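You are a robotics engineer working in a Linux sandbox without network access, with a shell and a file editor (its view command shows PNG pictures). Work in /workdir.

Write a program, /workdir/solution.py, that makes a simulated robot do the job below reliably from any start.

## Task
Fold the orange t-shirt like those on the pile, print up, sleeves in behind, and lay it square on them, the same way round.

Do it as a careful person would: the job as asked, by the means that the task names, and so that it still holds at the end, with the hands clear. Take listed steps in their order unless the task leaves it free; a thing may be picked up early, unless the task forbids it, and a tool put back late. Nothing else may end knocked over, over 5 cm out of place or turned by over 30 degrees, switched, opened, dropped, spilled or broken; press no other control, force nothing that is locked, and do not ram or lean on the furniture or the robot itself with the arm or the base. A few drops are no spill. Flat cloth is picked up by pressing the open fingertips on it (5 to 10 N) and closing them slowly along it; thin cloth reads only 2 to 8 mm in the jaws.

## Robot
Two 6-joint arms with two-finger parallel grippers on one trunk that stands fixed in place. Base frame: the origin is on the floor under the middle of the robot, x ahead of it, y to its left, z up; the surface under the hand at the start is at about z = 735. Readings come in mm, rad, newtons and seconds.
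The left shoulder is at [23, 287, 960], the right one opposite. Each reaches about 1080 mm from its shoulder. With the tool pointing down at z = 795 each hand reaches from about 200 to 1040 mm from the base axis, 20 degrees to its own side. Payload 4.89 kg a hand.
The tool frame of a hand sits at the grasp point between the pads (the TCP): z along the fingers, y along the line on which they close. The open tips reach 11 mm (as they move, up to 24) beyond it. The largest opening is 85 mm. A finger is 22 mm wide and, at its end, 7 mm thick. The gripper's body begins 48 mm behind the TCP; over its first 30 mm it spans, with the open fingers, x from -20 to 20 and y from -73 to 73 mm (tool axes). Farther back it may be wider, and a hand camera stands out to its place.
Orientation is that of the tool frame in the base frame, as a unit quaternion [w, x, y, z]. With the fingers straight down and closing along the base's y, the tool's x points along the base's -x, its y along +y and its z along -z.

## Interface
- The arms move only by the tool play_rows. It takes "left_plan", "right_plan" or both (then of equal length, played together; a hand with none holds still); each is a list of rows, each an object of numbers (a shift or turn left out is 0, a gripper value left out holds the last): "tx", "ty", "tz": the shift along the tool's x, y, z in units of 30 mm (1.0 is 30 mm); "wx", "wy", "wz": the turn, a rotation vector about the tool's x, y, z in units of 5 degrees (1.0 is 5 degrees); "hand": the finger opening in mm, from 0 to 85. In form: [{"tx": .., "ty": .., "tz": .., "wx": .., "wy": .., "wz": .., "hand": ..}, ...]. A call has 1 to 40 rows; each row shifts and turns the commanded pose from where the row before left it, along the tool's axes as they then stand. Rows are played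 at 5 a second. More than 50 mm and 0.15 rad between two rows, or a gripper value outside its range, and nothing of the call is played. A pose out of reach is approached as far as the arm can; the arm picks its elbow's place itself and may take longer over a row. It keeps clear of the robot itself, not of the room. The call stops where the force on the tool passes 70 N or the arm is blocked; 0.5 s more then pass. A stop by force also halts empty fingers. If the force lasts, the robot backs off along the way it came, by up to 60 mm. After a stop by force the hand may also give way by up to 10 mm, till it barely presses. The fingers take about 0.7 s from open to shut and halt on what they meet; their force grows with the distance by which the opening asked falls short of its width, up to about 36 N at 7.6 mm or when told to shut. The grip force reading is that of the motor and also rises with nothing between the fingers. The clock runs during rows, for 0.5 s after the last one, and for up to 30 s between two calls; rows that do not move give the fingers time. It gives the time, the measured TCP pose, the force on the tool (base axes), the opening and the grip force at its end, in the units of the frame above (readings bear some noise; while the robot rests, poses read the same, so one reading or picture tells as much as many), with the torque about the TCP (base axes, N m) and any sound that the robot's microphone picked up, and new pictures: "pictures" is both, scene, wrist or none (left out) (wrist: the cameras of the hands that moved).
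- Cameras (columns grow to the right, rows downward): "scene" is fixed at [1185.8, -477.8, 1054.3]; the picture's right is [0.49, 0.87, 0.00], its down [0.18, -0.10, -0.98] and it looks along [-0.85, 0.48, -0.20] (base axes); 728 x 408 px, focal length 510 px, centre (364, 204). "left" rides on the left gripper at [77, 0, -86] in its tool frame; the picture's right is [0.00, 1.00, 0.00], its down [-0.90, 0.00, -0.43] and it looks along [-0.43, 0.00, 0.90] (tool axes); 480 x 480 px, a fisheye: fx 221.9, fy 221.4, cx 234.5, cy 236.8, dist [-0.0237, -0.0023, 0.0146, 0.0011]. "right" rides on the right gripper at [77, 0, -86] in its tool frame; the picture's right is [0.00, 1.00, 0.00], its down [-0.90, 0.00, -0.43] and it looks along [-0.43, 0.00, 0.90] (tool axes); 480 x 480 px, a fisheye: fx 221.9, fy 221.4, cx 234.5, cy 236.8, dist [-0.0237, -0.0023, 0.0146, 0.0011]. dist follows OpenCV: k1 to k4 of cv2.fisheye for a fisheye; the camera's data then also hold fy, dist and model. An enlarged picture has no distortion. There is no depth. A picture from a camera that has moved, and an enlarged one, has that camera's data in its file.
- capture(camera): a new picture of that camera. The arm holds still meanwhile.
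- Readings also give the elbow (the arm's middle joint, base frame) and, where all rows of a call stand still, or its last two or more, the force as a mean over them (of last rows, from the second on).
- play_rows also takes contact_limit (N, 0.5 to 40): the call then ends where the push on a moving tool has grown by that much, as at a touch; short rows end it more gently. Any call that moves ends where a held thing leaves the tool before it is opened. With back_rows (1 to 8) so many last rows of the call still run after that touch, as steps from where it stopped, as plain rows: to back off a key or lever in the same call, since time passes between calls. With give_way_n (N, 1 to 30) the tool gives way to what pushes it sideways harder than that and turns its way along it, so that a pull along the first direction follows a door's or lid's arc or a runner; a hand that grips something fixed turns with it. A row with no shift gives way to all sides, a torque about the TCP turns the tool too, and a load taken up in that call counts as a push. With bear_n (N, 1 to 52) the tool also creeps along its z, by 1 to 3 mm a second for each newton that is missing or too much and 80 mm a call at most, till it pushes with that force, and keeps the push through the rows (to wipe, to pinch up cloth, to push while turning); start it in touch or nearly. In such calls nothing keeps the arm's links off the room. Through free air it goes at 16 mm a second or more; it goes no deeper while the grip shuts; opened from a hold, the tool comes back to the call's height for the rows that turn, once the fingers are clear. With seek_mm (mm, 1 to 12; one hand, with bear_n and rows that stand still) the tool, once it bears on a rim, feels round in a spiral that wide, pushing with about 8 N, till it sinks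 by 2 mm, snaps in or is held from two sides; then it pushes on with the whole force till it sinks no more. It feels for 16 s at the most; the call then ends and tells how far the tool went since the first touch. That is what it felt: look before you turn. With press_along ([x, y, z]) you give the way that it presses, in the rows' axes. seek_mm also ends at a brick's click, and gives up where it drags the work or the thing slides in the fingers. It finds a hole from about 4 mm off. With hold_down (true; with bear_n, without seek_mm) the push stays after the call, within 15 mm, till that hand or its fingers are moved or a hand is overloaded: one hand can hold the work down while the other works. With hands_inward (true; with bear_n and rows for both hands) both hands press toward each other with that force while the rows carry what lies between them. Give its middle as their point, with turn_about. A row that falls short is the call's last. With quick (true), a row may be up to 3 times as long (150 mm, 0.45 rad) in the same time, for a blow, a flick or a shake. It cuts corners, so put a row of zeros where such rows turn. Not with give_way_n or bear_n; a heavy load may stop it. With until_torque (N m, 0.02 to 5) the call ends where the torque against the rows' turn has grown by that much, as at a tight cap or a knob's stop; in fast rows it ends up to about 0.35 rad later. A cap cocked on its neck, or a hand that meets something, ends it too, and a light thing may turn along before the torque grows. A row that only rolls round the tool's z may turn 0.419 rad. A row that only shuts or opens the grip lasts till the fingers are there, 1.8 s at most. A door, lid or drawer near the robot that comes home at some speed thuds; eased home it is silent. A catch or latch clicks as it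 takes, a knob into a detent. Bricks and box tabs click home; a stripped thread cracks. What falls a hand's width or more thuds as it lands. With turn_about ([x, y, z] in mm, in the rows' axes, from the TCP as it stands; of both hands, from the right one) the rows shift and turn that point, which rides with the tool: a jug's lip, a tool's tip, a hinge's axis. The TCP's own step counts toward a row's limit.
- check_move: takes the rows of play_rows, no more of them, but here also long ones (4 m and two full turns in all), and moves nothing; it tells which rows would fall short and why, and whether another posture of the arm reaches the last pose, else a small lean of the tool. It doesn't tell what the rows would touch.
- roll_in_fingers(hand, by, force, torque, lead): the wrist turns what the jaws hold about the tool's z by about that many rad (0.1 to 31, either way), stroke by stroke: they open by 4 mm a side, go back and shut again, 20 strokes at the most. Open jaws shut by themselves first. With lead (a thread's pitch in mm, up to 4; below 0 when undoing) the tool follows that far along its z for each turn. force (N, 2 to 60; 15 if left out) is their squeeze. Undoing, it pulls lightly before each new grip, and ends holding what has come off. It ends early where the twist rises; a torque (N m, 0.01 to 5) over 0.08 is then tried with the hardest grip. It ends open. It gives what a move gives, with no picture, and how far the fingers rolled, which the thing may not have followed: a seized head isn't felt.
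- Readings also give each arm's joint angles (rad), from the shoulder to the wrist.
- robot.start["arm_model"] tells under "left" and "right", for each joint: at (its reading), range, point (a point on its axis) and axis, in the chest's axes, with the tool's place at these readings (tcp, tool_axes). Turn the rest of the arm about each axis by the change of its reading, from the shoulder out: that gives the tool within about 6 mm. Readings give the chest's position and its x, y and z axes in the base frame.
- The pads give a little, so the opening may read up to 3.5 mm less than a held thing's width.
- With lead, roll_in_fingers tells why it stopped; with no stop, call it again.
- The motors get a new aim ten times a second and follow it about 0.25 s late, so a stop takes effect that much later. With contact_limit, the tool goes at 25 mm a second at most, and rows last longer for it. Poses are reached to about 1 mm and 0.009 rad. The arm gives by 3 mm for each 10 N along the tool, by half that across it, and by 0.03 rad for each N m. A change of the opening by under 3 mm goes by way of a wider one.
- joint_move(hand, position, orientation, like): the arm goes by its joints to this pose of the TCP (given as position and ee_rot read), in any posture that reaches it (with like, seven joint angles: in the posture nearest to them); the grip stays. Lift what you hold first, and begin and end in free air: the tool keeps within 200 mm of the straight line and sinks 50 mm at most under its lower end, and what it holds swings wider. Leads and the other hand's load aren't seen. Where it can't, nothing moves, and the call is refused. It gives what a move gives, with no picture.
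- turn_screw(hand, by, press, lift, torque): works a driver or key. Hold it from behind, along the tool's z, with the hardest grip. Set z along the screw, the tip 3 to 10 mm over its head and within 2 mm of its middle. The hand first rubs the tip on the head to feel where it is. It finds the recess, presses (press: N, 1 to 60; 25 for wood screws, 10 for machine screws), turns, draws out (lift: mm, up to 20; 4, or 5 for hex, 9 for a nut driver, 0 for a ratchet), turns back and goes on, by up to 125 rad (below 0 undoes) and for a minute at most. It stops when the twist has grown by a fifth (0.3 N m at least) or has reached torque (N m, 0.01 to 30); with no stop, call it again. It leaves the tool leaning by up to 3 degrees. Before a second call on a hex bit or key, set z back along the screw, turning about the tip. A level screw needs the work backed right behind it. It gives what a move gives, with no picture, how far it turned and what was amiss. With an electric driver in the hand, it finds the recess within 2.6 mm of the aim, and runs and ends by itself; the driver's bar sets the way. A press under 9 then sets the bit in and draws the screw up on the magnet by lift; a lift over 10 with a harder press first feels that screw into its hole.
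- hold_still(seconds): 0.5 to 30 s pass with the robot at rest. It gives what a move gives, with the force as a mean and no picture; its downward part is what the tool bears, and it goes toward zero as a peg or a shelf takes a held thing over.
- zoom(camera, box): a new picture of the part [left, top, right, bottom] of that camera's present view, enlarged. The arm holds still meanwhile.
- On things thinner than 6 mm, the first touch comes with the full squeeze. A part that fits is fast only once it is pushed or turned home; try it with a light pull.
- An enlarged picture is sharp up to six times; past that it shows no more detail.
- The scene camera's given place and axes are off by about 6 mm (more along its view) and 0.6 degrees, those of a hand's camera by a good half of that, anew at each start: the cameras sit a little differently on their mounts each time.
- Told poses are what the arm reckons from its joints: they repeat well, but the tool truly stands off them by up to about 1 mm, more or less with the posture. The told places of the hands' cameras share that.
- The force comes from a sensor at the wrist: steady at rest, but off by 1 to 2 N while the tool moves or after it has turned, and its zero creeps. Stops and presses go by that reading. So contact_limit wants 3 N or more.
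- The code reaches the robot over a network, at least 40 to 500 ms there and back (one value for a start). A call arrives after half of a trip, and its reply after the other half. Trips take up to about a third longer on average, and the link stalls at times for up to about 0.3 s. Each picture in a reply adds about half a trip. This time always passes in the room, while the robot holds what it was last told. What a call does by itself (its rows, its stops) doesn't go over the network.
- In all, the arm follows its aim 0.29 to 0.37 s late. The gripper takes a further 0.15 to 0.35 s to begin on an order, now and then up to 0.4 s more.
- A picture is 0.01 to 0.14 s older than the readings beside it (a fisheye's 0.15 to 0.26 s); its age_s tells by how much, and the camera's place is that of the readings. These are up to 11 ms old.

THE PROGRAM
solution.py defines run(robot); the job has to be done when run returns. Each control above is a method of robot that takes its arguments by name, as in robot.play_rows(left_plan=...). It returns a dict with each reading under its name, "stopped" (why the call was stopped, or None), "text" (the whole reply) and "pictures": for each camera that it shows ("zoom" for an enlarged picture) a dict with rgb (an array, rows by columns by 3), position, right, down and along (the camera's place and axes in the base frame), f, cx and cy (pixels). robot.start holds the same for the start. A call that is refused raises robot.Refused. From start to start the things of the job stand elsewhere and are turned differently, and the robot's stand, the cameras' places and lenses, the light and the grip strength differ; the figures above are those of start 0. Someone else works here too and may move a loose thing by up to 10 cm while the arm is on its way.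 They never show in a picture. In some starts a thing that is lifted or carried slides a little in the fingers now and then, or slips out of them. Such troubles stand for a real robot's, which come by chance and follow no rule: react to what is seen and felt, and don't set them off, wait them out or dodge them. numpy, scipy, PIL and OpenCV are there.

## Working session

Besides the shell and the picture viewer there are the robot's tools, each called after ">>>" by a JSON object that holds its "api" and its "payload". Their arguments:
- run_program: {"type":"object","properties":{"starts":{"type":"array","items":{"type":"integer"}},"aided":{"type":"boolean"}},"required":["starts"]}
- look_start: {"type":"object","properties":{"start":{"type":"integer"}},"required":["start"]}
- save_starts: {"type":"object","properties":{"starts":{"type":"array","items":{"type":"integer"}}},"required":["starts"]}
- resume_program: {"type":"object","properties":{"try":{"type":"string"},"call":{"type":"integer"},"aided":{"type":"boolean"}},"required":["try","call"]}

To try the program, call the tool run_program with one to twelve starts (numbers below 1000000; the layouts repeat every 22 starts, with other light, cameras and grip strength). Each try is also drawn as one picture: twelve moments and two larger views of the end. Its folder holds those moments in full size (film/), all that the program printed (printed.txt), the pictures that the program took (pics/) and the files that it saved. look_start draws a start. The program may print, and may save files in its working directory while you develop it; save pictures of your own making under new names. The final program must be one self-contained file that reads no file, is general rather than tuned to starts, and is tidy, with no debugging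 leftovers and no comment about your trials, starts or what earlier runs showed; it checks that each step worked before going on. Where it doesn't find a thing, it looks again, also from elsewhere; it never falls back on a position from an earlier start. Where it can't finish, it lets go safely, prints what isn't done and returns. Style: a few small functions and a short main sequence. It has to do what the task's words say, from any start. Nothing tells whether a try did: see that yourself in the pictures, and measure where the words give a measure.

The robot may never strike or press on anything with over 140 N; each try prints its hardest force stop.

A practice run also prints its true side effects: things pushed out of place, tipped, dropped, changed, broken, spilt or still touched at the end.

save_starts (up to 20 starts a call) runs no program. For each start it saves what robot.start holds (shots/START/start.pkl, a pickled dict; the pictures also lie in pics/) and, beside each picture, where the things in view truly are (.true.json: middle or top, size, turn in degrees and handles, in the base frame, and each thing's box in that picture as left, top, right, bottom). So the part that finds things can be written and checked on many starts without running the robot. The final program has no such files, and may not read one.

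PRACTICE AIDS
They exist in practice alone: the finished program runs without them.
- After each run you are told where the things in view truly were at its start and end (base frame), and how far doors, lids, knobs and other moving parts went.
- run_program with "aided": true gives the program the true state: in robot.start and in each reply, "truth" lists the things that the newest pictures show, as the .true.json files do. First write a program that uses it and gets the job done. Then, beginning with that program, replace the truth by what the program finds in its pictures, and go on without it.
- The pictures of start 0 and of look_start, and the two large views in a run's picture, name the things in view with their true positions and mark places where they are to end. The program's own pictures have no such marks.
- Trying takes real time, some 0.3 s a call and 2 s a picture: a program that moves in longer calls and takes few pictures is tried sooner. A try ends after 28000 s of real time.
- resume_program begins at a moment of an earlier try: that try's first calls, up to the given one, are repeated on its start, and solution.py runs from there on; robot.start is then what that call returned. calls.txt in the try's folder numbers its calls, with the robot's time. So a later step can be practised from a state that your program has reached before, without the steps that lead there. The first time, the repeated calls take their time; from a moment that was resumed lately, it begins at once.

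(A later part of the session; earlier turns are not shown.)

```bash
cd /workdir && cat dev/lib0.py dev/s1.py dev/s2.py dev/s3.py dev/e.py
```

```text
import time
import numpy as np, cv2
from scipy.spatial.transform import Rotation as Rot, Slerp
HANDS=('left','right')
UP=np.array([0,0,1.])
def unit(v):
    v=np.asarray(v,float);return v/np.linalg.norm(v)
def frame(z,x):
    """tool axes: z along fingers, x (camera side) as near to x as can be"""
    z=unit(z);x=np.asarray(x,float);x=unit(x-z*(x@z));return np.column_stack([x,np.cross(z,x),z])
DOWN=frame([0,0,-1],[-1,0,0])
def rz(d): return Rot.from_euler('z',d,degrees=True).as_matrix()
def project(cam,P):
    d=np.asarray(P,float)-np.asarray(cam['position'])
    x,y,z=d@np.asarray(cam['right']),d@np.asarray(cam['down']),d@np.asarray(cam['along'])
    if cam.get('model')=='fisheye':
        r=np.hypot(x,y)+1e-9;th=np.arctan2(r,z);k=cam['dist'];t2=th*th
        td=th*(1+t2*(k[0]+t2*(k[1]+t2*(k[2]+t2*k[3]))))
        return cam['cx']+cam['f']*td*x/r,cam['cy']+cam['fy']*td*y/r,th
    zz=np.maximum(z,1e-6)
    return cam['cx']+cam['f']*x/zz,cam['cy']+cam.get('fy',cam['f'])*y/zz,np.arctan2(np.hypot(x,y),z)
def L(*a):
    with open('log.txt','a') as f: print(*a,file=f)
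class Bot:
    def __init__(s,robot):
        s.r=robot;s.last=robot.start;s.t0=time.time()
    def pose(s,h):
        q=s.last[h+'_ee_rot']
        return np.array(s.last[h+'_position'],float),Rot.from_quat([*q[1:],q[0]]).as_matrix()
    def log(s,tag=''):
        l=s.last
        L(f"[{tag}] t={l['time']:.1f} real={time.time()-s.t0:.0f} stop={l['stopped']}")
        for h in HANDS: L('   ',h,l[h+'_position'],'F',l[h+'_ft_force'],'w',l[h+'_width'],'g',l[h+'_grip_force'],'q',l[h+'_joint angles'])
        for k in l['text'].split('\n'):
            if 'reach' in k or 'sound' in k or 'stopped' in k: L('   !',k)
        for t in l.get('truth') or []:
            if t['name']=='orange t-shirt': L('    T',np.array(t['own_corners']+[t['neck']]).astype(int).tolist(),t['lies_open'],t['top_z'])
    def move(s,speed=200,turn=35,grip=None,n=None,**kw):
        """kw: left=/right= (pos,R) or list of them"""
        goals={h:kw.pop(h) for h in HANDS if h in kw}
        goals={h:(g if isinstance(g,list) else [g]) for h,g in goals.items()}
        cur={h:s.pose(h) for h in goals};rows={h:[] for h in goals}
        for i in range(len(next(iter(goals.values())))):
            tg={h:(cur[h][0] if g[i][0] is None else np.asarray(g[i][0],float),cur[h][1] if g[i][1] is None else g[i][1]) for h,g in goals.items()}
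            k=n or max(1,int(np.ceil(max(max(np.linalg.norm(tg[h][0]-cur[h][0])/(speed/5),np.degrees(Rot.from_matrix(cur[h][1].T@tg[h][1]).magnitude())/(turn/5)) for h in goals))))
            for h in goals:
                p,R=cur[h];w=Rot.from_matrix(R.T@tg[h][1]).as_rotvec()/k;d=(tg[h][0]-p)/k
                for j in range(k):
                    t=R.T@d/30;a=np.degrees(w)/5
                    rows[h].append(dict(tx=t[0],ty=t[1],tz=t[2],wx=a[0],wy=a[1],wz=a[2]))
                    R=R@Rot.from_rotvec(w).as_matrix()
            cur=tg
        for h in rows:
            rows[h]=[{k:float(v) for k,v in r.items()} for r in rows[h]]
            if grip is not None: rows[h][0]['hand']=grip
        return s.play(rows,**kw)
    def play(s,rows,**kw):
        N=len(next(iter(rows.values())));pics=kw.pop('pictures',None)
        for i in range(0,N,40):
            e=dict(pictures=pics) if pics and i+40>=N else {}
            s.last=s.r.play_rows(**{h+'_plan':r[i:i+40] for h,r in rows.items()},**kw,**e)
            if s.last['stopped']: break
        return s.last
    def hand(s,hs,w,n=1,**kw):
        return s.play({h:[dict(hand=float(np.clip(x,0,85))) for x in np.linspace(s.last[h+'_width'],w,n+1)[1:]] for h in hs},**kw)
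    def zoom_at(s,h,P,half):
        cam=s.r.capture(camera=h)['pictures'][h]
        u,v,_=project(cam,P);H,W=cam['rgb'].shape[:2]
        z=s.r.zoom(camera=h,box=[int(max(0,u-half)),int(max(0,v-half)),int(min(W,u+half)),int(min(H,v+half))])
        print({k:(v.shape if k=='rgb' else v) for k,v in z['pictures']['zoom'].items()})
        return z
BASE={'left':np.array([60,420,960.]),'right':np.array([60,-420,960.])}
OTHER={'left':'right','right':'left'};SIDE={'left':1,'right':-1}
def orange(rgb):
    g=cv2.GaussianBlur(rgb.astype('f4'),(0,0),.8)+3
    R,G,B=g[...,0],g[...,1],g[...,2]
    return (G<.72*R)&(B<.6*R)&(G-B<.52*(R-B))&(G-B>.1*(R-B))&(R>25)
def level(h,P,swing=0,roll=0,dip=0):
    """tool level, pointing from the arm's base to P, camera beneath"""
    u=rz(SIDE[h]*(10-swing))@unit((np.asarray(P)-BASE[h])*[1,1,0])
    z=u*np.cos(np.radians(dip))-UP*np.sin(np.radians(dip))
    return frame(z,-UP-u)@rz(SIDE[h]*roll)
def carve(cams,top):
    g=np.arange(-180,181,6.);P=np.stack(np.meshgrid(g,g,np.arange(-760,-150,5.),indexing='ij'),-1).reshape(-1,3)+top
    for c in cams:
        m=orange(c['rgb']);u,v,th=project(c,P);ok=(u>=0)&(u<479)&(v>=0)&(v<479)&(th<1.1)
        P=P[ok];P=P[m[np.rint(v[ok]).astype(int),np.rint(u[ok]).astype(int)]]
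    from scipy import ndimage
    I=np.rint((P-top-[-180,-180,-760])/[6,6,5]).astype(int);V=np.zeros((61,61,123),bool);V[tuple(I.T)]=1
    lab=ndimage.label(V,np.ones((3,3,3)))[0][tuple(I.T)]
    return P[lab==np.bincount(lab).argmax()]
def lowest(P):
    z=P[:,2].min();low=P[P[:,2]<z+6];c=low[np.argmin(np.linalg.norm(low-low.mean(0),axis=1))]
    near=P[(P[:,2]<z+30)&(np.linalg.norm(P[:,:2]-c[:2],axis=1)<35)]
    return np.r_[near[:,:2].mean(0),z]
def rough_bottom(c,top):
    u=np.cross(UP,unit((top-c['position'])*[1,1,0]))
    A,Z=np.meshgrid(np.arange(-180,181,4.),np.arange(-760,0,4.));P=top+A[...,None]*u+Z[...,None]*UP
    x,y,th=project(c,P);m=cv2.remap(orange(c['rgb']).astype('u1'),x.astype('f4'),y.astype('f4'),0)
    m[P[...,2]<c['position'][2]+10]=0
    n,lab,st,_=cv2.connectedComponentsWithStats(m);k=1+st[1:,4].argmax()
    return P[lab==k][:,2].min()
def take_lowest(b,h,top):
    cams=[];o=OTHER[h];axis=top+b.pose(o)[1][:,2]*25
    R=level(h,top,24);p=axis-R[:,2]*200;p[2]=970
    c=b.move(**{h:(p,R)},grip=85,pictures='wrist',speed=240,turn=42)['pictures'][h]
    z=rough_bottom(c,axis);L('rough',z)
    for sw in (24,-24):
        R=level(h,top,sw);p=axis-R[:,2]*190;p[2]=max(z+77-15,960)
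        cams.append(b.move(**{h:(p,R)},pictures='wrist',speed=240,turn=42)['pictures'][h])
    tip=lowest(carve(cams,axis));L('tip2',tip.round())
    R=level(h,top,0);p=axis-R[:,2]*170;p[2]=tip[2]+77
    cams.append(b.move(**{h:(p,R)},pictures='wrist',speed=240,turn=42)['pictures'][h])
    tip=lowest(carve(cams,axis));L('tip3',tip.round(),'drop',top[2]-tip[2]);b.log('look')
    R=level(h,top,dip=-np.clip((tip[2]-1000)/6,0,25))
    g=tip+[0,0,20]-R[:,2]*3;p[2]=tip[2]-45+R[2,2]*-150
    b.move(**{h:[(p,R),(g-[0,0,55],R),(g,R)]},pictures='wrist',speed=200);b.log('at')
    b.hand([h],0,pictures='wrist');b.log('closed');L(b.last['text'][:150])
    return top[2]-g[2]
def swap(b,h,top,drop):
    o=OTHER[h];ph=b.pose(h)[0]
    side=np.array([0,SIDE[o],0.])
    b.move(**{h:[(top-[0,0,330]-side*90,level(h,top,roll=60)),(top,level(h,top,roll=100))],
              o:[(top-[0,0,200]+side*170,level(o,top,roll=60)),(top-[0,0,drop*.75]+side*110,level(o,top,roll=30,dip=20))]},speed=240,turn=42)
    b.hand([o],60);p,R=b.pose(o)
    b.move(**{o:(p-R[:,2]*110+side*30,R)});b.log('swapped')
TABLE=735.
def dirv(deg): return np.array([np.cos(np.radians(deg)),np.sin(np.radians(deg)),0])
def grip_frame(cam_deg,tilt=0,roll=0):
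    """camera side toward cam_deg; tilt>0 leans the hand's body to the camera side; roll leans it about tool x"""
    return frame(-UP,dirv(cam_deg))@Rot.from_euler('y',-tilt,degrees=True).as_matrix()@Rot.from_euler('x',roll,degrees=True).as_matrix()
def tcp(xy,h,R):
    """TCP for shut fingertips at xy, h over the table"""
    return (np.array([xy[0],xy[1],TABLE+h])-24*R[:,2],R)
def snap(b,name,hs=HANDS,box=(250,950,-350,400),z=738,res=1.25):
    x0,x1,y0,y1=box;X,Y=np.meshgrid(np.arange(x1,x0,-res),np.arange(y1,y0,-res),indexing='ij')
    for h in hs:
        c=b.last['pictures'][h];u,v,th=project(c,np.dstack([X,Y,X*0+z]))
        im=cv2.remap(c['rgb'],u.astype('f4'),v.astype('f4'),cv2.INTER_CUBIC)[:,:,::-1].copy()
        for x in range(300,x1,100):
            cv2.putText(im,str(x),(0,int((x1-x)/res)),0,.4,(255,255,255))
            for y in range(-600,y1,100):
                cv2.drawMarker(im,(int((y1-y)/res),int((x1-x)/res)),(255,255,255),0,6);cv2.putText(im,str(y),(int((y1-y)/res)-10,im.shape[0]-4),0,.4,(255,255,255))
        cv2.imwrite(f'o_{name}_{h}.png',im)
def eye(h,xy,z=1200):
    R=grip_frame(180,-25.5);return (np.array([xy[0],xy[1],z])-R@[77,0,-86],R)
def pinch(b,G,opening=30,force=7,lift=90,h0=1):
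    b.move(**{h:[tcp(p,lift,R),tcp(p,h0+18,R)] for h,(p,R) in G.items()},grip=opening,speed=240,turn=42,pictures='wrist');b.log('near')
    f0={h:b.last[h+'_ft_force'][2] for h in G};H={h:h0 for h in G}
    for i in range(8):
        b.move(**{h:tcp(p,H[h],R) for h,(p,R) in G.items()},speed=40);b.log('borne')
        f={h:b.last[h+'_ft_force'][2]-f0[h] for h in G};L(f)
        if all(abs(v-force)<3 for v in f.values()): break
        H={h:(b.pose(h)[0]+24*G[h][1][:,2])[2]-TABLE-force*.3 for h in G}
    b.play({h:[dict(hand=0)] for h in G},pictures='wrist');b.log('pinched')
def sample(c,P):
    u,v,th=project(c,P);return cv2.remap(c['rgb'],u.astype('f4'),v.astype('f4'),cv2.INTER_LINEAR)
def edge_offset(c,p,n,z=738,span=32):
    t=np.cross(UP,n);S,T=np.meshgrid(np.arange(-span,span+.1,.5),np.arange(-10,10.1,1))
    m=orange(sample(c,np.r_[p[:2],z]+S[...,None]*n+T[...,None]*t)).mean(0)>.5
    k=np.flatnonzero(m[:-1]&~m[1:])
    return None if not len(k) else S[0,k[np.argmin(abs(S[0,k]))]]
def epinch(b,G,opening=36,inside=13,force=7,lift=90,h0=1,look=True,follow=14):
    """G: hand -> (edge point, outward normal, R)"""
    b.move(**{h:[tcp(p,lift,R),tcp(p,h0+45,R)] for h,(p,n,R) in G.items()},grip=70 if look else opening,speed=240,turn=42,pictures='wrist');b.log('near')
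    Q={}
    for h,(p,n,R) in G.items():
        p=np.r_[p[:2],0];e=edge_offset(b.last['pictures'][h],p,n,737+h0) if look else 0;L('edge',h,e)
        Q[h]=(p+n*((e or 0)-inside),R)
    b.move(**{h:tcp(p,h0+16,R) for h,(p,R) in Q.items()},grip=opening,n=3)
    f0={h:b.last[h+'_ft_force'][2] for h in G};H={h:h0-1 for h in G}
    for i in range(8):
        b.move(**{h:tcp(p,H[h],R) for h,(p,R) in Q.items()},speed=40)
        f={h:b.last[h+'_ft_force'][2]-f0[h] for h in G};L(f,[b.pose(h)[0][2] for h in G])
        if all(abs(v-force)<3 for v in f.values()): break
        H={h:(b.pose(h)[0]+24*Q[h][1][:,2])[2]-TABLE-force*.3-(2 if f[h]<1.5 else 0) for h in G}
    rows={}
    for h,(p,n,R) in G.items():
        t=R.T@(-n*follow)/30/5;rows[h]=[dict(tx=t[0],ty=t[1],tz=t[2],hand=opening*(4-i)/5) for i in range(5)]+[dict(tx=0)]
        Q[h]=(Q[h][0]-n*follow,R)
    b.play(rows,pictures='wrist');b.log('pinched')
    return Q
def over(b,name,x=560,y=20):
    b.move(**{h:[(b.pose(h)[0]*[1,1,0]+[0,0,max(900,b.pose(h)[0][2])],None),([x,y+SIDE[h]*130,1150],grip_frame(180,0))] for h in HANDS},speed=240,turn=42)
    b.hand(HANDS,85,pictures='both');b.log('over');snap(b,name)
def fold(b,G,line_p,line_n,height=.85,end_h=22,short=0,steps=8,speed=200,lean=40):
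    W={};ax=np.cross(line_n,UP)
    for h,(p,R) in G.items():
        r=(p[:2]-line_p)@line_n[:2];c=p-line_n*r
        W[h]=[tcp(c+line_n*(r*np.cos(a)+short*a/np.pi),max(r*height*np.sin(a)+end_h*a/np.pi,4),Rot.from_rotvec(ax*np.radians(lean)*a/np.pi).as_matrix()@R) for a in np.linspace(0,np.pi,steps+1)[1:]]
    b.move(**W,speed=speed,pictures='both');b.log('folded')
    b.hand(list(G),34,pictures='wrist')
    b.move(**{h:[(b.pose(h)[0]-line_n*20-b.pose(h)[1][:,2]*25,None),(b.pose(h)[0]-line_n*30+UP*90,G[h][1])] for h in G},pictures='wrist')
def lean(n,deg): return Rot.from_rotvec(np.cross(UP,n)*np.radians(deg)).as_matrix()
def run(robot):
    b=Bot(robot)
    for h in ('left','right'):
        s=SIDE[h];p,R=b.pose(h);p=p+24*R[:,2];f=27+s*100;r=abs(p[1]-f);W=[]
        for a in np.linspace(0,1,7)[1:]:
            W.append(tcp((p[0]-15*a,f+s*r*np.cos(a*np.pi)),.85*r*np.sin(a*np.pi)+14+8*a,lean(dirv(-31*s),8*a)@grip_frame(s*(90+149*a),25*(1-a))))
        b.move(**{h:W},pictures='both',turn=42);b.log('folded');b.hand([h],36,pictures='wrist');p,R=b.pose(h)
        b.move(**{h:[(p+dirv(-31*s)*15+UP*25,R),(p+dirv(-31*s)*15+UP*90,R),([600,s*300,1100],DOWN)]},speed=240,turn=42);b.log('away')
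    over(b,'sleeves',720)
    for h,k in (('left',1),('right',0)):
        s=SIDE[h];c=np.array([t for t in b.last['truth'] if t['name']=='orange t-shirt'][0]['own_corners'][k])
        b.move(**{OTHER[h]:([500,-s*350,1150],None)},speed=240)
        G=epinch(b,{h:(c[:2]+[22,0],dirv(90*s),grip_frame(180))});p=G[h][0];e=np.array([448,27+s*58,0]);W=[]
        for a in np.linspace(0,1,7)[1:]:
            W.append(tcp(p+(e-p)*(1-np.cos(a*np.pi))/2,36*np.sin(a*np.pi)+16*a,lean(dirv(-90*s),35*a)@grip_frame(180)))
        b.move(**{h:W},pictures='wrist',turn=42);b.log('folded');b.hand([h],34,pictures='wrist');p,R=b.pose(h)
        b.move(**{h:[(p+dirv(-90*s)*15-R[:,2]*25,R),(p+dirv(-90*s)*30+UP*90,DOWN),([600,s*200,1100],DOWN)]},speed=240,turn=42,pictures='wrist');b.log('away')
    over(b,'hems',720)
```

```bash
cd /workdir && cat dev/load.py dev/truths.py dev/mont.py; cat /tmp/t.py /tmp/f.py; cat dev/e008.py; ls runs/023_start42 runs/023_start42/pics | head -80
```

```text
import pickle,glob,time,sys
for _f in sorted(glob.glob('/workdir/src/*.py')): exec(compile(open(_f).read(),_f,'exec'))
exec(open('/workdir/dev/truths.py').read())
def views(s): return pickle.load(open(glob.glob(f'/workdir/runs/02[12]_start{s}/views.pkl')[0],'rb'))
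def true_pile(s):
    T=np.array(PILES[s%22],float);T[2]=(T[2]+90)*DEG;return T
def grid(ims,n,out='/workdir/v/a.png'):
    ims=list(ims)+[ims[0]*0]*(-len(ims)%n);cv2.imwrite(out,np.vstack([np.hstack(ims[i:i+n]) for i in range(0,len(ims),n)]))
PILES={0:(584,-417,-143),1:(654,-336,-76),2:(593,-234,-120),3:(645,-224,-136),4:(479,-273,-79),5:(521,-242,-136),6:(518,-22,-136),7:(721,-161,-90),8:(470,191,-72),9:(664,-391,-80),10:(517,187,-96),11:(542,-403,-125),12:(831,-369,-83),13:(468,-142,-147),14:(569,-185,-162),15:(797,-209,-105),16:(601,-192,-125),17:(526,-249,-137),18:(558,-104,-140),19:(618,-381,-145),20:(504,-329,-63),21:(841,-324,-66)}
import sys,cv2,numpy as np
# usage: mont.py out cols height files...
out,cols,H=sys.argv[1],int(sys.argv[2]),int(sys.argv[3]);ims=[]
for f in sys.argv[4:]:
    im=cv2.imread(f);im=cv2.resize(im,(int(im.shape[1]*H/im.shape[0]),H),interpolation=cv2.INTER_AREA if H<im.shape[0] else cv2.INTER_CUBIC)
    p=f.split('/');cv2.putText(im,(p[1][:14]+' ' if p[0]=='runs' else '')+p[-1][:-4],(4,14),0,.45,(0,255,255),1);ims.append(im)
rows=[np.hstack(ims[i:i+cols]) for i in range(0,len(ims),cols)];W=max(r.shape[1] for r in rows)
cv2.imwrite(out,np.vstack([np.pad(r,((0,0),(0,W-r.shape[1]),(0,0))) for r in rows]))
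exec(open('/workdir/dev/load.py').read())
ims=[];rooms={}
for s in range(22):
    V,W=views(s);t0=time.time();r=Room(V);t1=time.time()
    c=GROUND[r.cloth].mean(0)
    p=min(V,key=lambda p:norm(np.array(p['position'][:2])-c))
    cl,ink=cloth_in(p,34);cl&=depth_in(r.cloth)>-40
    pose,m=find_pile(cl,ink);T=true_pile(s);o=''
    if W:
        cl,ink=cloth_in(W[0],34);p2,m2=find_pile(cl&(norm(GROUND-T[:2])<300),ink);o=f'{relative(p2[:2],T).round()} {wrap(p2[2]-T[2])/DEG:.1f} {m2:.1f}'
    print(s,f'{t1-t0:.1f}s',relative(pose[:2],T).round(),f'{wrap(pose[2]-T[2])/DEG:.1f} {m:.1f} |',o)
    r.set_pile(p2 if W else pose);rooms[s]=r.__dict__
    H=cv2.resize(r.heights,None,fx=4,fy=4,interpolation=0)
    im=cv2.applyColorMap(np.uint8(H/400*255),cv2.COLORMAP_JET);im[(H==0)]=0;im[(r.free>0)&(H==0)]=90;im[r.cloth]=(0,120,255);im[abs(r.off_pile)<3]=255
    im=cv2.resize(im[::-1,::-1],None,fx=.4,fy=.4,interpolation=cv2.INTER_AREA);cv2.putText(im,str(s),(5,170),0,.7,(0,255,255),2);ims.append(im)
grid(ims,5);pickle.dump(rooms,open('/tmp/rooms.pkl','wb'))
exec(open('/workdir/dev/load.py').read())
HALF=np.array([[228,0],[230,35],[238,57],[230,70],[198,170],[130,285],[46,230],[70,178],[-238,167],[-238,0]],float)
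OUT=trace(np.r_[HALF,(HALF*[1,-1])[::-1]],25)
rooms=pickle.load(open('/tmp/rooms.pkl','rb'))
def side(pose,s): return [fold_way(placed([120,s*280],pose),pose[2]+s*np.pi/2,176,22),fold_way(placed([-212,s*167],pose),pose[2]+s*np.pi/2,63,18)]
def half(pose,pull): return [fold_way(placed([-238,s*72],pose),pose[2]+np.pi,228,34,pull) for s in(1,-1)]
def tail(w): return Way(*[a[4:] for a in w])
def lay(pose): return [tail(w) for w in hang_ways([[160,s*235,s*.54] for s in(1,-1)],pose,pose,385,0)]
def put(r,pose,pull):
    src=np.r_[placed([-pull,0],pose),pose[2]];tg=np.r_[placed([-113,0],r.pile),r.pile[2]+np.pi];sp=wrap(tg[2]-src[2])
    return min(plan(r,hang_ways([[0,0,np.pi]],src,tg,220,x,41))[0] for x in(sp,sp-2*np.pi*np.sign(sp)))
def job(s):
    r=Room.__new__(Room);r.__dict__=rooms[s];t0=time.time();res=[];cnt=np.zeros(6,int)
    for a in np.arange(0,360,15):
      for c in GROUND[::16,::16].reshape(-1,2):
        if min(norm(c-[60,420]),norm(c-[60,-420]))>1000: continue
        pose=np.r_[c,a*DEG];P=placed(OUT,pose)
        if value_at(r.free,P).min()<20 or value_at(r.off_pile,P).min()<10: continue
        cs=[];cnt[0]+=1
        for f in (lambda:plan(r,lay(pose))[0],lambda:sum(plan(r,[w])[0] for w in side(pose,1)),lambda:sum(plan(r,[w])[0] for w in side(pose,-1)),lambda:min(plan(r,[fold_way(placed([-238,0],pose),pose[2]+np.pi,228,34,p)])[0]+put(r,pose,p) for p in(0,200)),lambda:min(plan(r,half(pose,p))[0]+p/200+put(r,pose,p) for p in(0,100,200))):
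            cs.append(f())
            if cs[-1]==np.inf: break
            cnt[len(cs)]+=1
        else: res.append((sum(cs),*c,a,*cs))
    res.sort();o=f'L{s} {cnt} {time.time()-t0:.0f}s'
    for k in (1,-1):
        b=[x for x in res if k*np.cos(x[3]*DEG)>-.01]
        o+=f' | {len(b)} '+(' '.join(f'{v:.1f}'.replace('.0','') for v in b[0]) if b else '')
    return o+' angles '+str(sorted({int(x[3]) for x in res}))
from multiprocessing import Pool
with Pool(2) as p:
    for o in p.imap(job,map(int,sys.argv[1:])): print(o,flush=True)
def T(b): return np.array([t for t in b.last['truth'] if t['name']=='orange t-shirt'][0]['own_corners'])
def take(b,h,top,k):
    o=OTHER[h];axis=top+b.pose(o)[1][:,2]*25
    R=level(h,top,22,dip=10);p=axis-R[:,2]*200;p[2]=1080
    b.move(**{h:(p,R)},grip=85,pictures='wrist',speed=240,turn=42);b.log('v1');z=T(b)[:,2].min()
    for sw,dz in ((-22,10),(0,60)):
        R=level(h,top,sw,dip=10);p=axis-R[:,2]*180;p[2]=z+dz
        b.move(**{h:(p,R)},pictures='wrist',speed=240,turn=42);b.log('v')
    tip=T(b)[k];R=level(h,top,dip=0);g=tip+unit(top-tip)*16
    b.move(**{h:[(g-R[:,2]*130-[0,0,45],R),(g-[0,0,45],R)]},pictures='wrist',speed=200,grip=85 if tip[2]<z+30 else 45);b.log('below')
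    b.move(**{h:(g,R)},pictures='wrist',speed=200)
    b.hand([h],0,pictures='wrist');b.log('closed')
    return np.linalg.norm(top-g)
def overview(b):
    b.move(**{h:[(b.pose(h)[0]+[-30,0,120],None),([640,85+SIDE[h]*130,1150],frame([0,0,-1],[-1,0,0]))] for h in HANDS},pictures='both',speed=240,turn=42);b.log('over')
    b.hand(HANDS,85,pictures='wrist')
def run(robot):
    b=Bot(robot);b.log('start');var={4:1,20:2,26:3,42:3,48:4,64:4,70:5,86:5,92:6}[start_id(robot)]
    sh=[t for t in robot.start['truth'] if t['name']=='orange t-shirt'][0]
    c=np.array(sh['centre']);p=c.copy();p[2]=820
    h='left';o=OTHER[h]
    top=np.array([760,30,1610.])
    R=level(h,p,dip=90)
    b.move(**{h:[(p+[0,0,100],R),(p,R)]},grip=40);b.log('at');b.hand([h],0);b.log('closed')
    Ro=level(o,top,22,dip=10);po=top-Ro[:,2]*230;po[2]=1080
    b.move(**{h:[(p+[0,0,300],level(h,p,dip=55)),(top,level(h,top,roll=60))],o:[(po+[0,SIDE[o]*120,0],level(o,top,10,dip=45)),(po,Ro)]},speed=240,turn=42);b.log('up')
    seq={1:[],2:[3],3:[3,1],4:[3,2],5:[3,1,0],6:[3,1]}[var];two=var in(3,4,5)
    for i,k in enumerate(seq):
        h=OTHER[h];drop=take(b,h,top,k)
        if b.last[h+'_width']<.8: L('MISS');return
        if i<len(seq)-1 or not two: swap(b,h,top,drop)
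    if two:
        W=drop+5
        def at(x,z,dip): return {k:(np.array([x,60+SIDE[k]*W/2,z]),level(k,[x,60+SIDE[k]*W/2,z],swing=-15,roll=90,dip=dip)) for k in HANDS}
        b.move(**at(850,1200,35),pictures='both');b.log('spread')
        w=[at(880,1130 if var!=3 else 1000,40),at(380,790,55),at(350,772,55)]
        b.move(**{k:[x[k] for x in w] for k in HANDS},pictures='both');b.log('laid');b.hand(HANDS,35)
    else:
        o=OTHER[h];park=([450,SIDE[o]*400,1150],DOWN)
        b.move(**{h:[([880,85,1250],level(h,top,roll=90,dip=30)),([880,85,1130],level(h,top,roll=90,dip=40)),([380,85,790],level(h,top,roll=90,dip=70)),([330,85,772],level(h,top,roll=90,dip=70))],o:[park]*4},pictures='both');b.log('laid');b.hand([h],35)
    overview(b)
runs/023_start42:
calls.txt
film
film.png
log.txt
o_hems_left.png
o_hems_right.png
o_sleeves_left.png
o_sleeves_right.png
pics
printed.txt
solution.py

runs/023_start42/pics:
046_left.json
046_left.png
046_right.json
046_right.png
046_scene.json
046_scene.png
047_left.json
047_left.png
047_scene.json
047_scene.png
048_left.json
048_left.png
050_right.json
050_right.png
050_scene.json
050_scene.png
051_right.json
051_right.png
054_left.json
054_left.png
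054_right.json
054_right.png
054_scene.json
054_scene.png
056_left.json
056_left.png
060_left.json
060_left.png
061_left.json
061_left.png
063_left.json
063_left.png
064_left.json
064_left.png
067_right.json
067_right.png
070_right.json
070_right.png
072_right.json
072_right.png
073_right.json
073_right.png
074_right.json
074_right.png
077_left.json
077_left.png
077_right.json
077_right.png
077_scene.json
077_scene.png
```

View /workdir/start0/pics/000_scene.png

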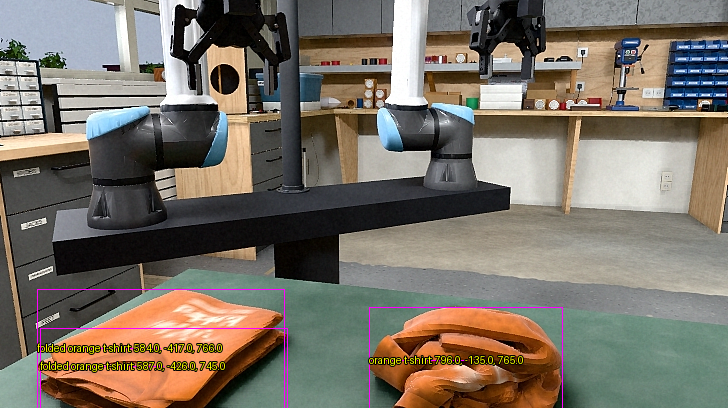

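```bash
cd /workdir && python3 /tmp/t.py | tail -22 && cp v/a.png v/rooms.png && python3 dev/mont.py v/a.png 3 500 runs/023_start42/o_sleeves_left.png runs/023_start42/o_hems_left.png runs/023_start42/pics/077_scene.png && ls runs/008_start42 runs/013_start42 runs/018_start42 runs/020_start42 runs/009_start42 runs/01[0-2]_start42
```

```text
0 1.0s [ 7. -4.] -2.0 3.5 | [ 3. -1.] -1.0 2.3
1 1.0s [-6.  2.] -1.4 3.0 | [-3. -5.] -1.8 2.2
2 0.8s [-9. -6.] -0.7 1.9 | [-5. -4.] -1.9 2.4
3 0.8s [-2. -6.] -2.2 3.6 | [-3. -4.] -2.4 2.6
4 0.9s [-0.  2.] -2.3 2.4 | [ 1. -0.] -0.4 2.5
5 0.7s [ 7. -7.] -1.3 2.2 | [ 6. -3.] -1.3 2.7
6 0.8s [-4. -4.] -1.7 2.9 | [-0. -6.] -1.8 2.4
7 0.8s [-6.  3.] -3.0 3.3 | [-0.  3.] -0.4 2.9
8 0.7s [-1. -3.] -2.7 3.0 | [ 2. -4.] -2.2 2.5
9 0.9s [ 1. -3.] -2.8 2.5 | [ 1. -1.] -2.2 2.3
10 0.8s [-5. -3.] -1.2 2.7 | [ 3. -2.] -1.3 2.8
11 0.8s [-1.  4.] -1.6 3.4 | [-7.  1.] -1.4 2.4
12 0.9s [-2. -0.] -1.6 3.0 | [-1. -4.] -1.6 2.6
13 0.7s [-1. -6.] -1.4 3.5 | [-0. -4.] -1.4 2.4
14 0.9s [2. 0.] -2.3 3.3 | [1. 4.] -1.4 2.7
15 0.8s [-11.  -4.] -1.7 3.2 | [-4. -3.] -1.1 2.6
16 0.8s [-9. -7.] -1.0 2.3 | [-4. -7.] -0.7 2.3
17 0.8s [-1.  0.] -2.4 2.8 | [-2. -0.] -1.6 2.6
18 0.9s [-0. -0.] -1.8 4.0 | [-0. -4.] -2.6 2.9
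19 0.8s [-2.  0.] -1.7 4.2 | [-4. -3.] -2.4 3.0
20 1.0s [-1. -3.] -2.4 2.5 | [-1. -4.] -1.6 2.2
21 1.0s [-0. -0.] -1.2 2.9 | 
runs/008_start42:
calls.txt
film
film.png
log.txt
pics
printed.txt
solution.py

runs/009_start42:
calls.txt
film
film.png
log.txt
pics
printed.txt
solution.py

runs/010_start42:
calls.txt
film
film.png
log.txt
o_flat_left.png
o_flat_right.png
pics
printed.txt
solution.py

runs/011_start42:
calls.txt
film
film.png
log.txt
o_flat_left.png
o_flat_right.png
pics
printed.txt
solution.py

runs/012_start42:
calls.txt
film
film.png
log.txt
pics
printed.txt
solution.py

runs/013_start42:
calls.txt
film
film.png
log.txt
o_flat_left.png
o_flat_right.png
pics
printed.txt
solution.py

runs/018_start42:
calls.txt
film
film.png
log.txt
o_half_left.png
o_half_right.png
pics
printed.txt
solution.py

runs/020_start42:
calls.txt
film
film.png
log.txt
o_pile_right.png
pics
printed.txt
solution.py
```

View /workdir/v/rooms.png

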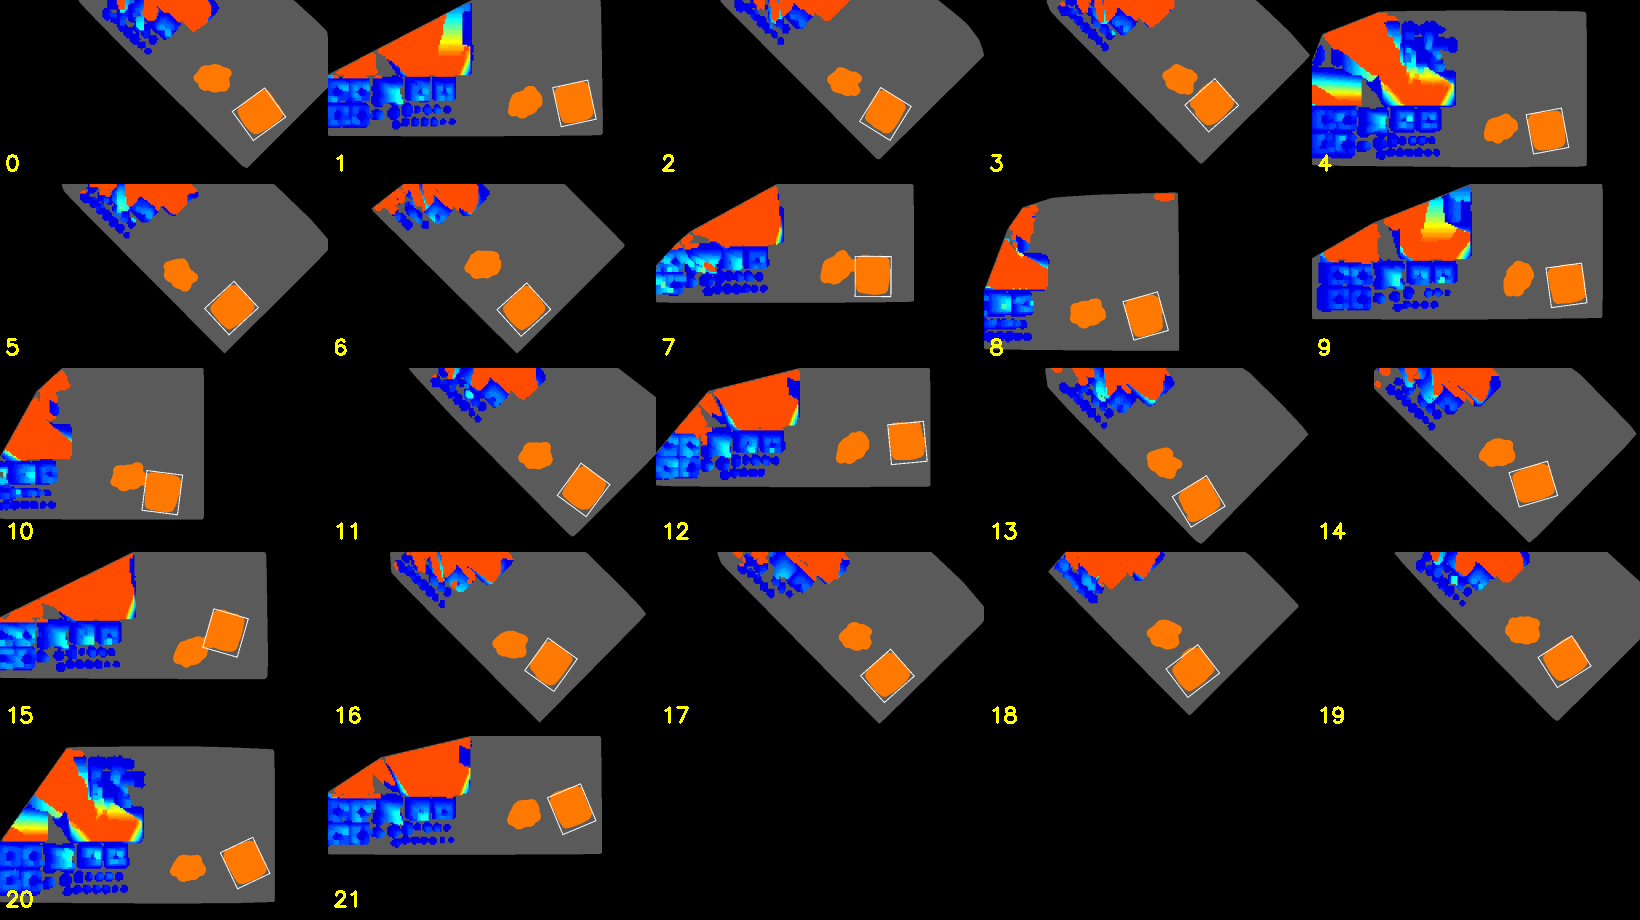

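View /workdir/v/a.png

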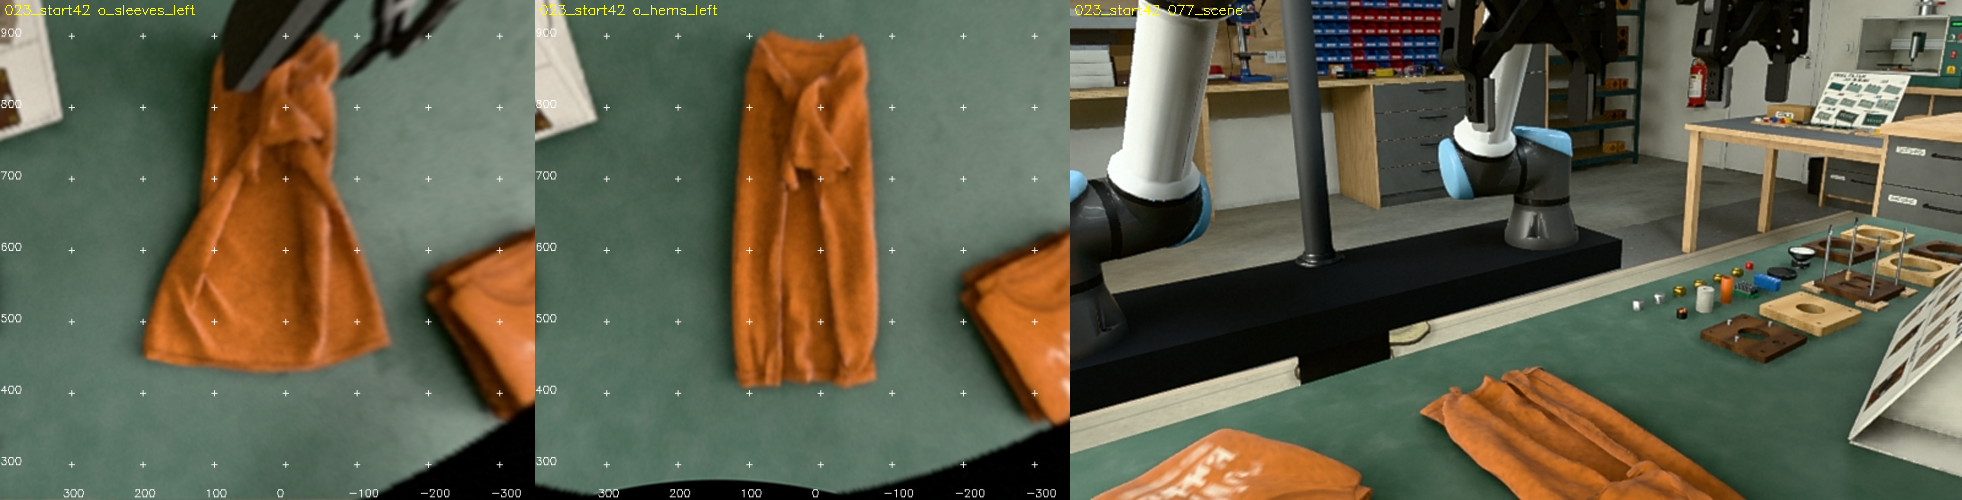

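```bash
cd /workdir && F=""; for s in 4 20 26 42 48 64 70 86 92; do F="$F $(ls runs/008_start$s/pics/*_left.png | tail -1)"; done; python3 dev/mont.py v/a.png 5 380 $F runs/010_start42/o_flat_left.png runs/011_start42/o_flat_left.png runs/013_start42/o_flat_left.png runs/018_start42/o_half_left.png runs/020_start42/o_pile_right.png; cat runs/013_start42/solution.py | sed -n '/^def run/,$p'; cat runs/018_start42/solution.py | sed -n '/^def run/,$p'; cat runs/020_start42/solution.py | sed -n '/^def run/,$p'
```

```text
def run(robot):
    b=Bot(robot)
    b.move(**{h:(b.pose(h)[0]+[90,0,120],None) for h in HANDS},speed=240)
    G=epinch(b,{'left':((790,117),dirv(10),grip_frame(100)),'right':((480,-190),dirv(-78),grip_frame(-168))})
    if min(b.last[h+'_width'] for h in HANDS)<.3: return
    b.move(**{h:tcp(p,60,R) for h,(p,R) in G.items()});b.log('lifted')
    W=np.linalg.norm(G['left'][0]-G['right'][0])/2
    def at(x,z,roll=0): return {h:tcp((x,20+SIDE[h]*W),z,grip_frame(SIDE[h]*90,25,roll*SIDE[h])) for h in HANDS}
    def go(*w,**k): b.move(**{h:[x[h] for x in w] for h in HANDS},**k)
    go(at(600,480),at(380,480),pictures='scene');b.log('hang')
    go(at(380,420),at(780,35),at(810,14),pictures='both');b.log('laid')
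    b.hand(HANDS,40,pictures='wrist');go(at(825,60));over(b,'flat',720)
def run(robot):
    b=Bot(robot)
    b.move(left=[([700,200,1000],None),([470,150,950],grip_frame(90,25))],right=[([450,-120,1000],None),([450,-120,950],grip_frame(-90,25))],speed=240,turn=42)
    n=dirv(180)
    G=epinch(b,{'left':((424,86),n,lean(n,7)@grip_frame(90,25)),'right':((424,-40),n,lean(n,7)@grip_frame(-90,25))},h0=6,opening=44,inside=15,follow=18)
    if min(b.last[h+'_width'] for h in HANDS)<.3: return
    fold(b,G,np.array([648,0]),n,lean=25,end_h=34,short=0)
    over(b,'half',820)
def run(robot):
    b=Bot(robot);h='right'
    c=dirv(27);C=np.array([504,-329,0]);R=grip_frame(117);Lh=222
    b.move(right=[tcp(C-c*80,41+55,lean(-c,10)@R),tcp(C-c*100,41+20,lean(-c,10)@R)],pictures='both',speed=150);b.log('down')
    b.hand([h],40,pictures='wrist');p,R1=b.pose(h)
    b.move(right=[(p-c*25+UP*15,R),(p-c*30+UP*70,R),([600,-300,1000],DOWN)],pictures='both',speed=240,turn=42);b.log('end');snap(b,'pile',['right'],(300,720,-550,-100),790,.8)
```

View /workdir/v/a.png

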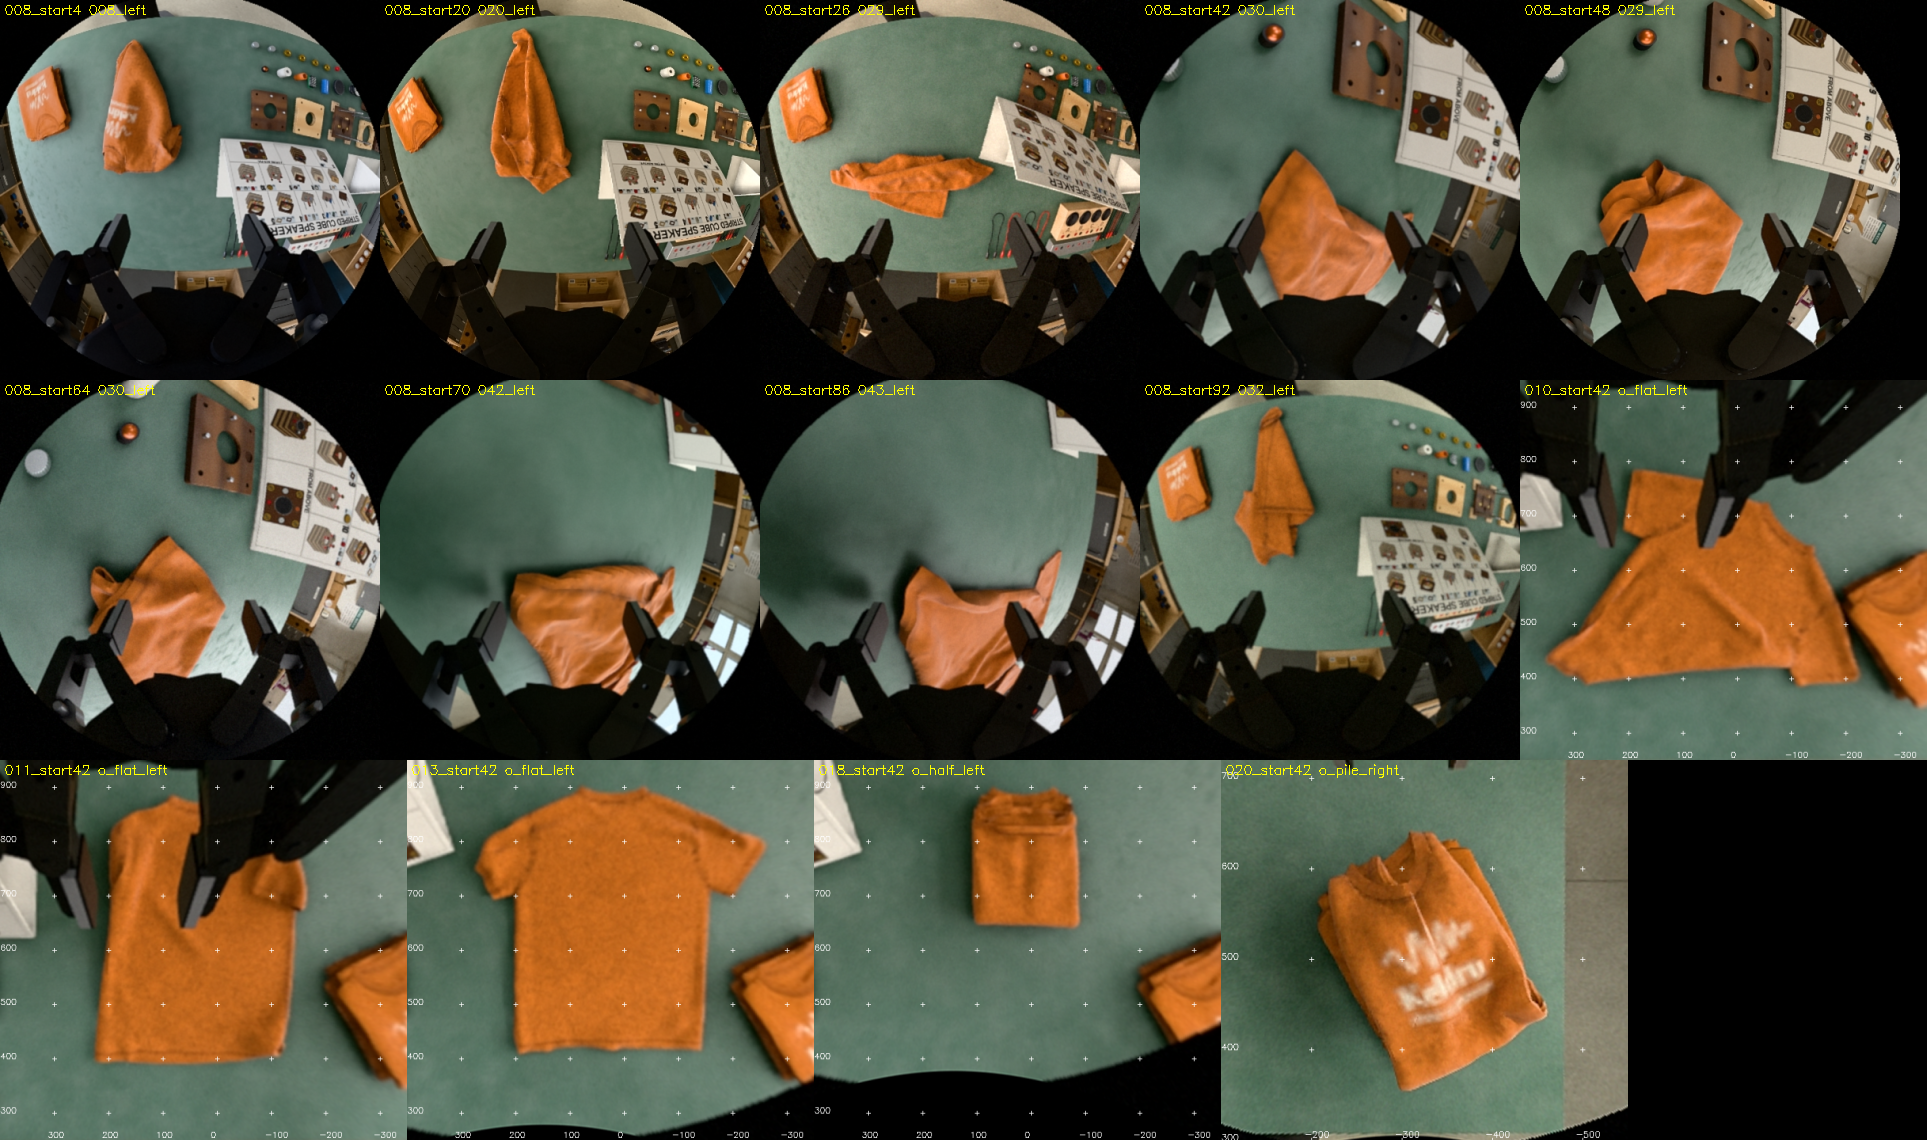

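```bash
cd /workdir && ls runs/008_start70/film; python3 - <<'E'
import pickle
s=pickle.load(open('shots/4/start.pkl','rb'))
print([j['range'] for j in s['arm_model']['right']['joints']] if 'joints' in s['arm_model']['right'] else s['arm_model']['right'])
print({k:v for k,v in s['pictures']['scene'].items() if k!='rgb'})
E
tail -4 runs/020_start42/log.txt; tail -2 runs/018_start42/log.txt
F=""; for s in 48 64 70 86; do F="$F $(ls runs/008_start$s/film/* | tail -1)"; done; python3 dev/mont.py v/a.png 2 400 $F
```

```text
00_0s.png
01_9s.png
02_20s.png
03_28s.png
04_34s.png
05_39s.png
06_52s.png
07_58s.png
08_63s.png
09_69s.png
10_76s.png
11_78s.png
{'at': [0.08098, 0.17, 0.0, 1.49819, 1.66976, 1.56923, 0.08238], 'range': [[-2.96706, 2.96706], [-1.65806, 1.95477], [0.0, 0.0], [0.03491, 2.86234], [-1.15192, 4.76475], [-2.96706, 2.96706], [-3.05433, 3.05433]], 'point': [[60.0, -420.0, 0.0], [48.8, -282.5, 0.0], [48.8, -282.5, 0.0], [131.1, -407.2, 418.9], [520.0, -375.6, 380.7], [509.7, -249.0, 380.7], [609.5, -240.8, 280.9]], 'axis': [[0.0, 0.0, 1.0], [-0.0809, 0.9967, 0.0], [0.0, 0.0, 0.0], [-0.0809, 0.9967, 0.0], [0.0809, -0.9967, 0.0], [-0.9967, -0.0809, -0.0016], [0.0015, 0.0016, -1.0]], 'slides': [False, False, False, False, False, False, False], 'tcp': [609.7, -240.6, 138.9], 'tool_axes': [[-1.0, 0.0014, -0.0015], [0.0014, 1.0, 0.0016], [0.0015, 0.0016, -1.0]]}
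{'position': array([ 207.1,  754.1, 1184.8]), 'right': array([-0.9309, -0.3653,  0.    ]), 'down': array([-0.1024,  0.2609, -0.9599]), 'along': array([ 0.3507, -0.8936, -0.2803]), 'f': 560.5, 'cx': 364.0, 'cy': 204.0, 'age_s': 0.099}
[end] t=187.7 real=49 stop=None
    left [521.0, 329.9, 1050.6] F [2.4, -1.2, -4.1] w 85.2 g 0.1 q [-0.607, 0.093, 0.0, 1.951, 1.019, 0.576, -2.672]
    right [600.5, -298.3, 1000.5] F [0.3, 0.6, -0.1] w 40.4 g 0.1 q [-0.021, 0.166, 0.0, 1.759, 1.925, 1.576, -0.024]
    T [[546, -293, 778], [578, -324, 785], [476, -287, 792], [537, -358, 800], [601, -270, 778]] 0.24 834.0
    right [818.9, -108.7, 1139.0] F [-0.2, 0.3, 0.2] w 85.2 g 0.1 q [0.223, 0.99, 0.0, 0.091, 1.114, 1.564, 0.159]
    T [[874, 1, 739], [887, 53, 747], [767, -15, 752], [782, 64, 751], [893, 17, 737]] 0.25 777.0
```

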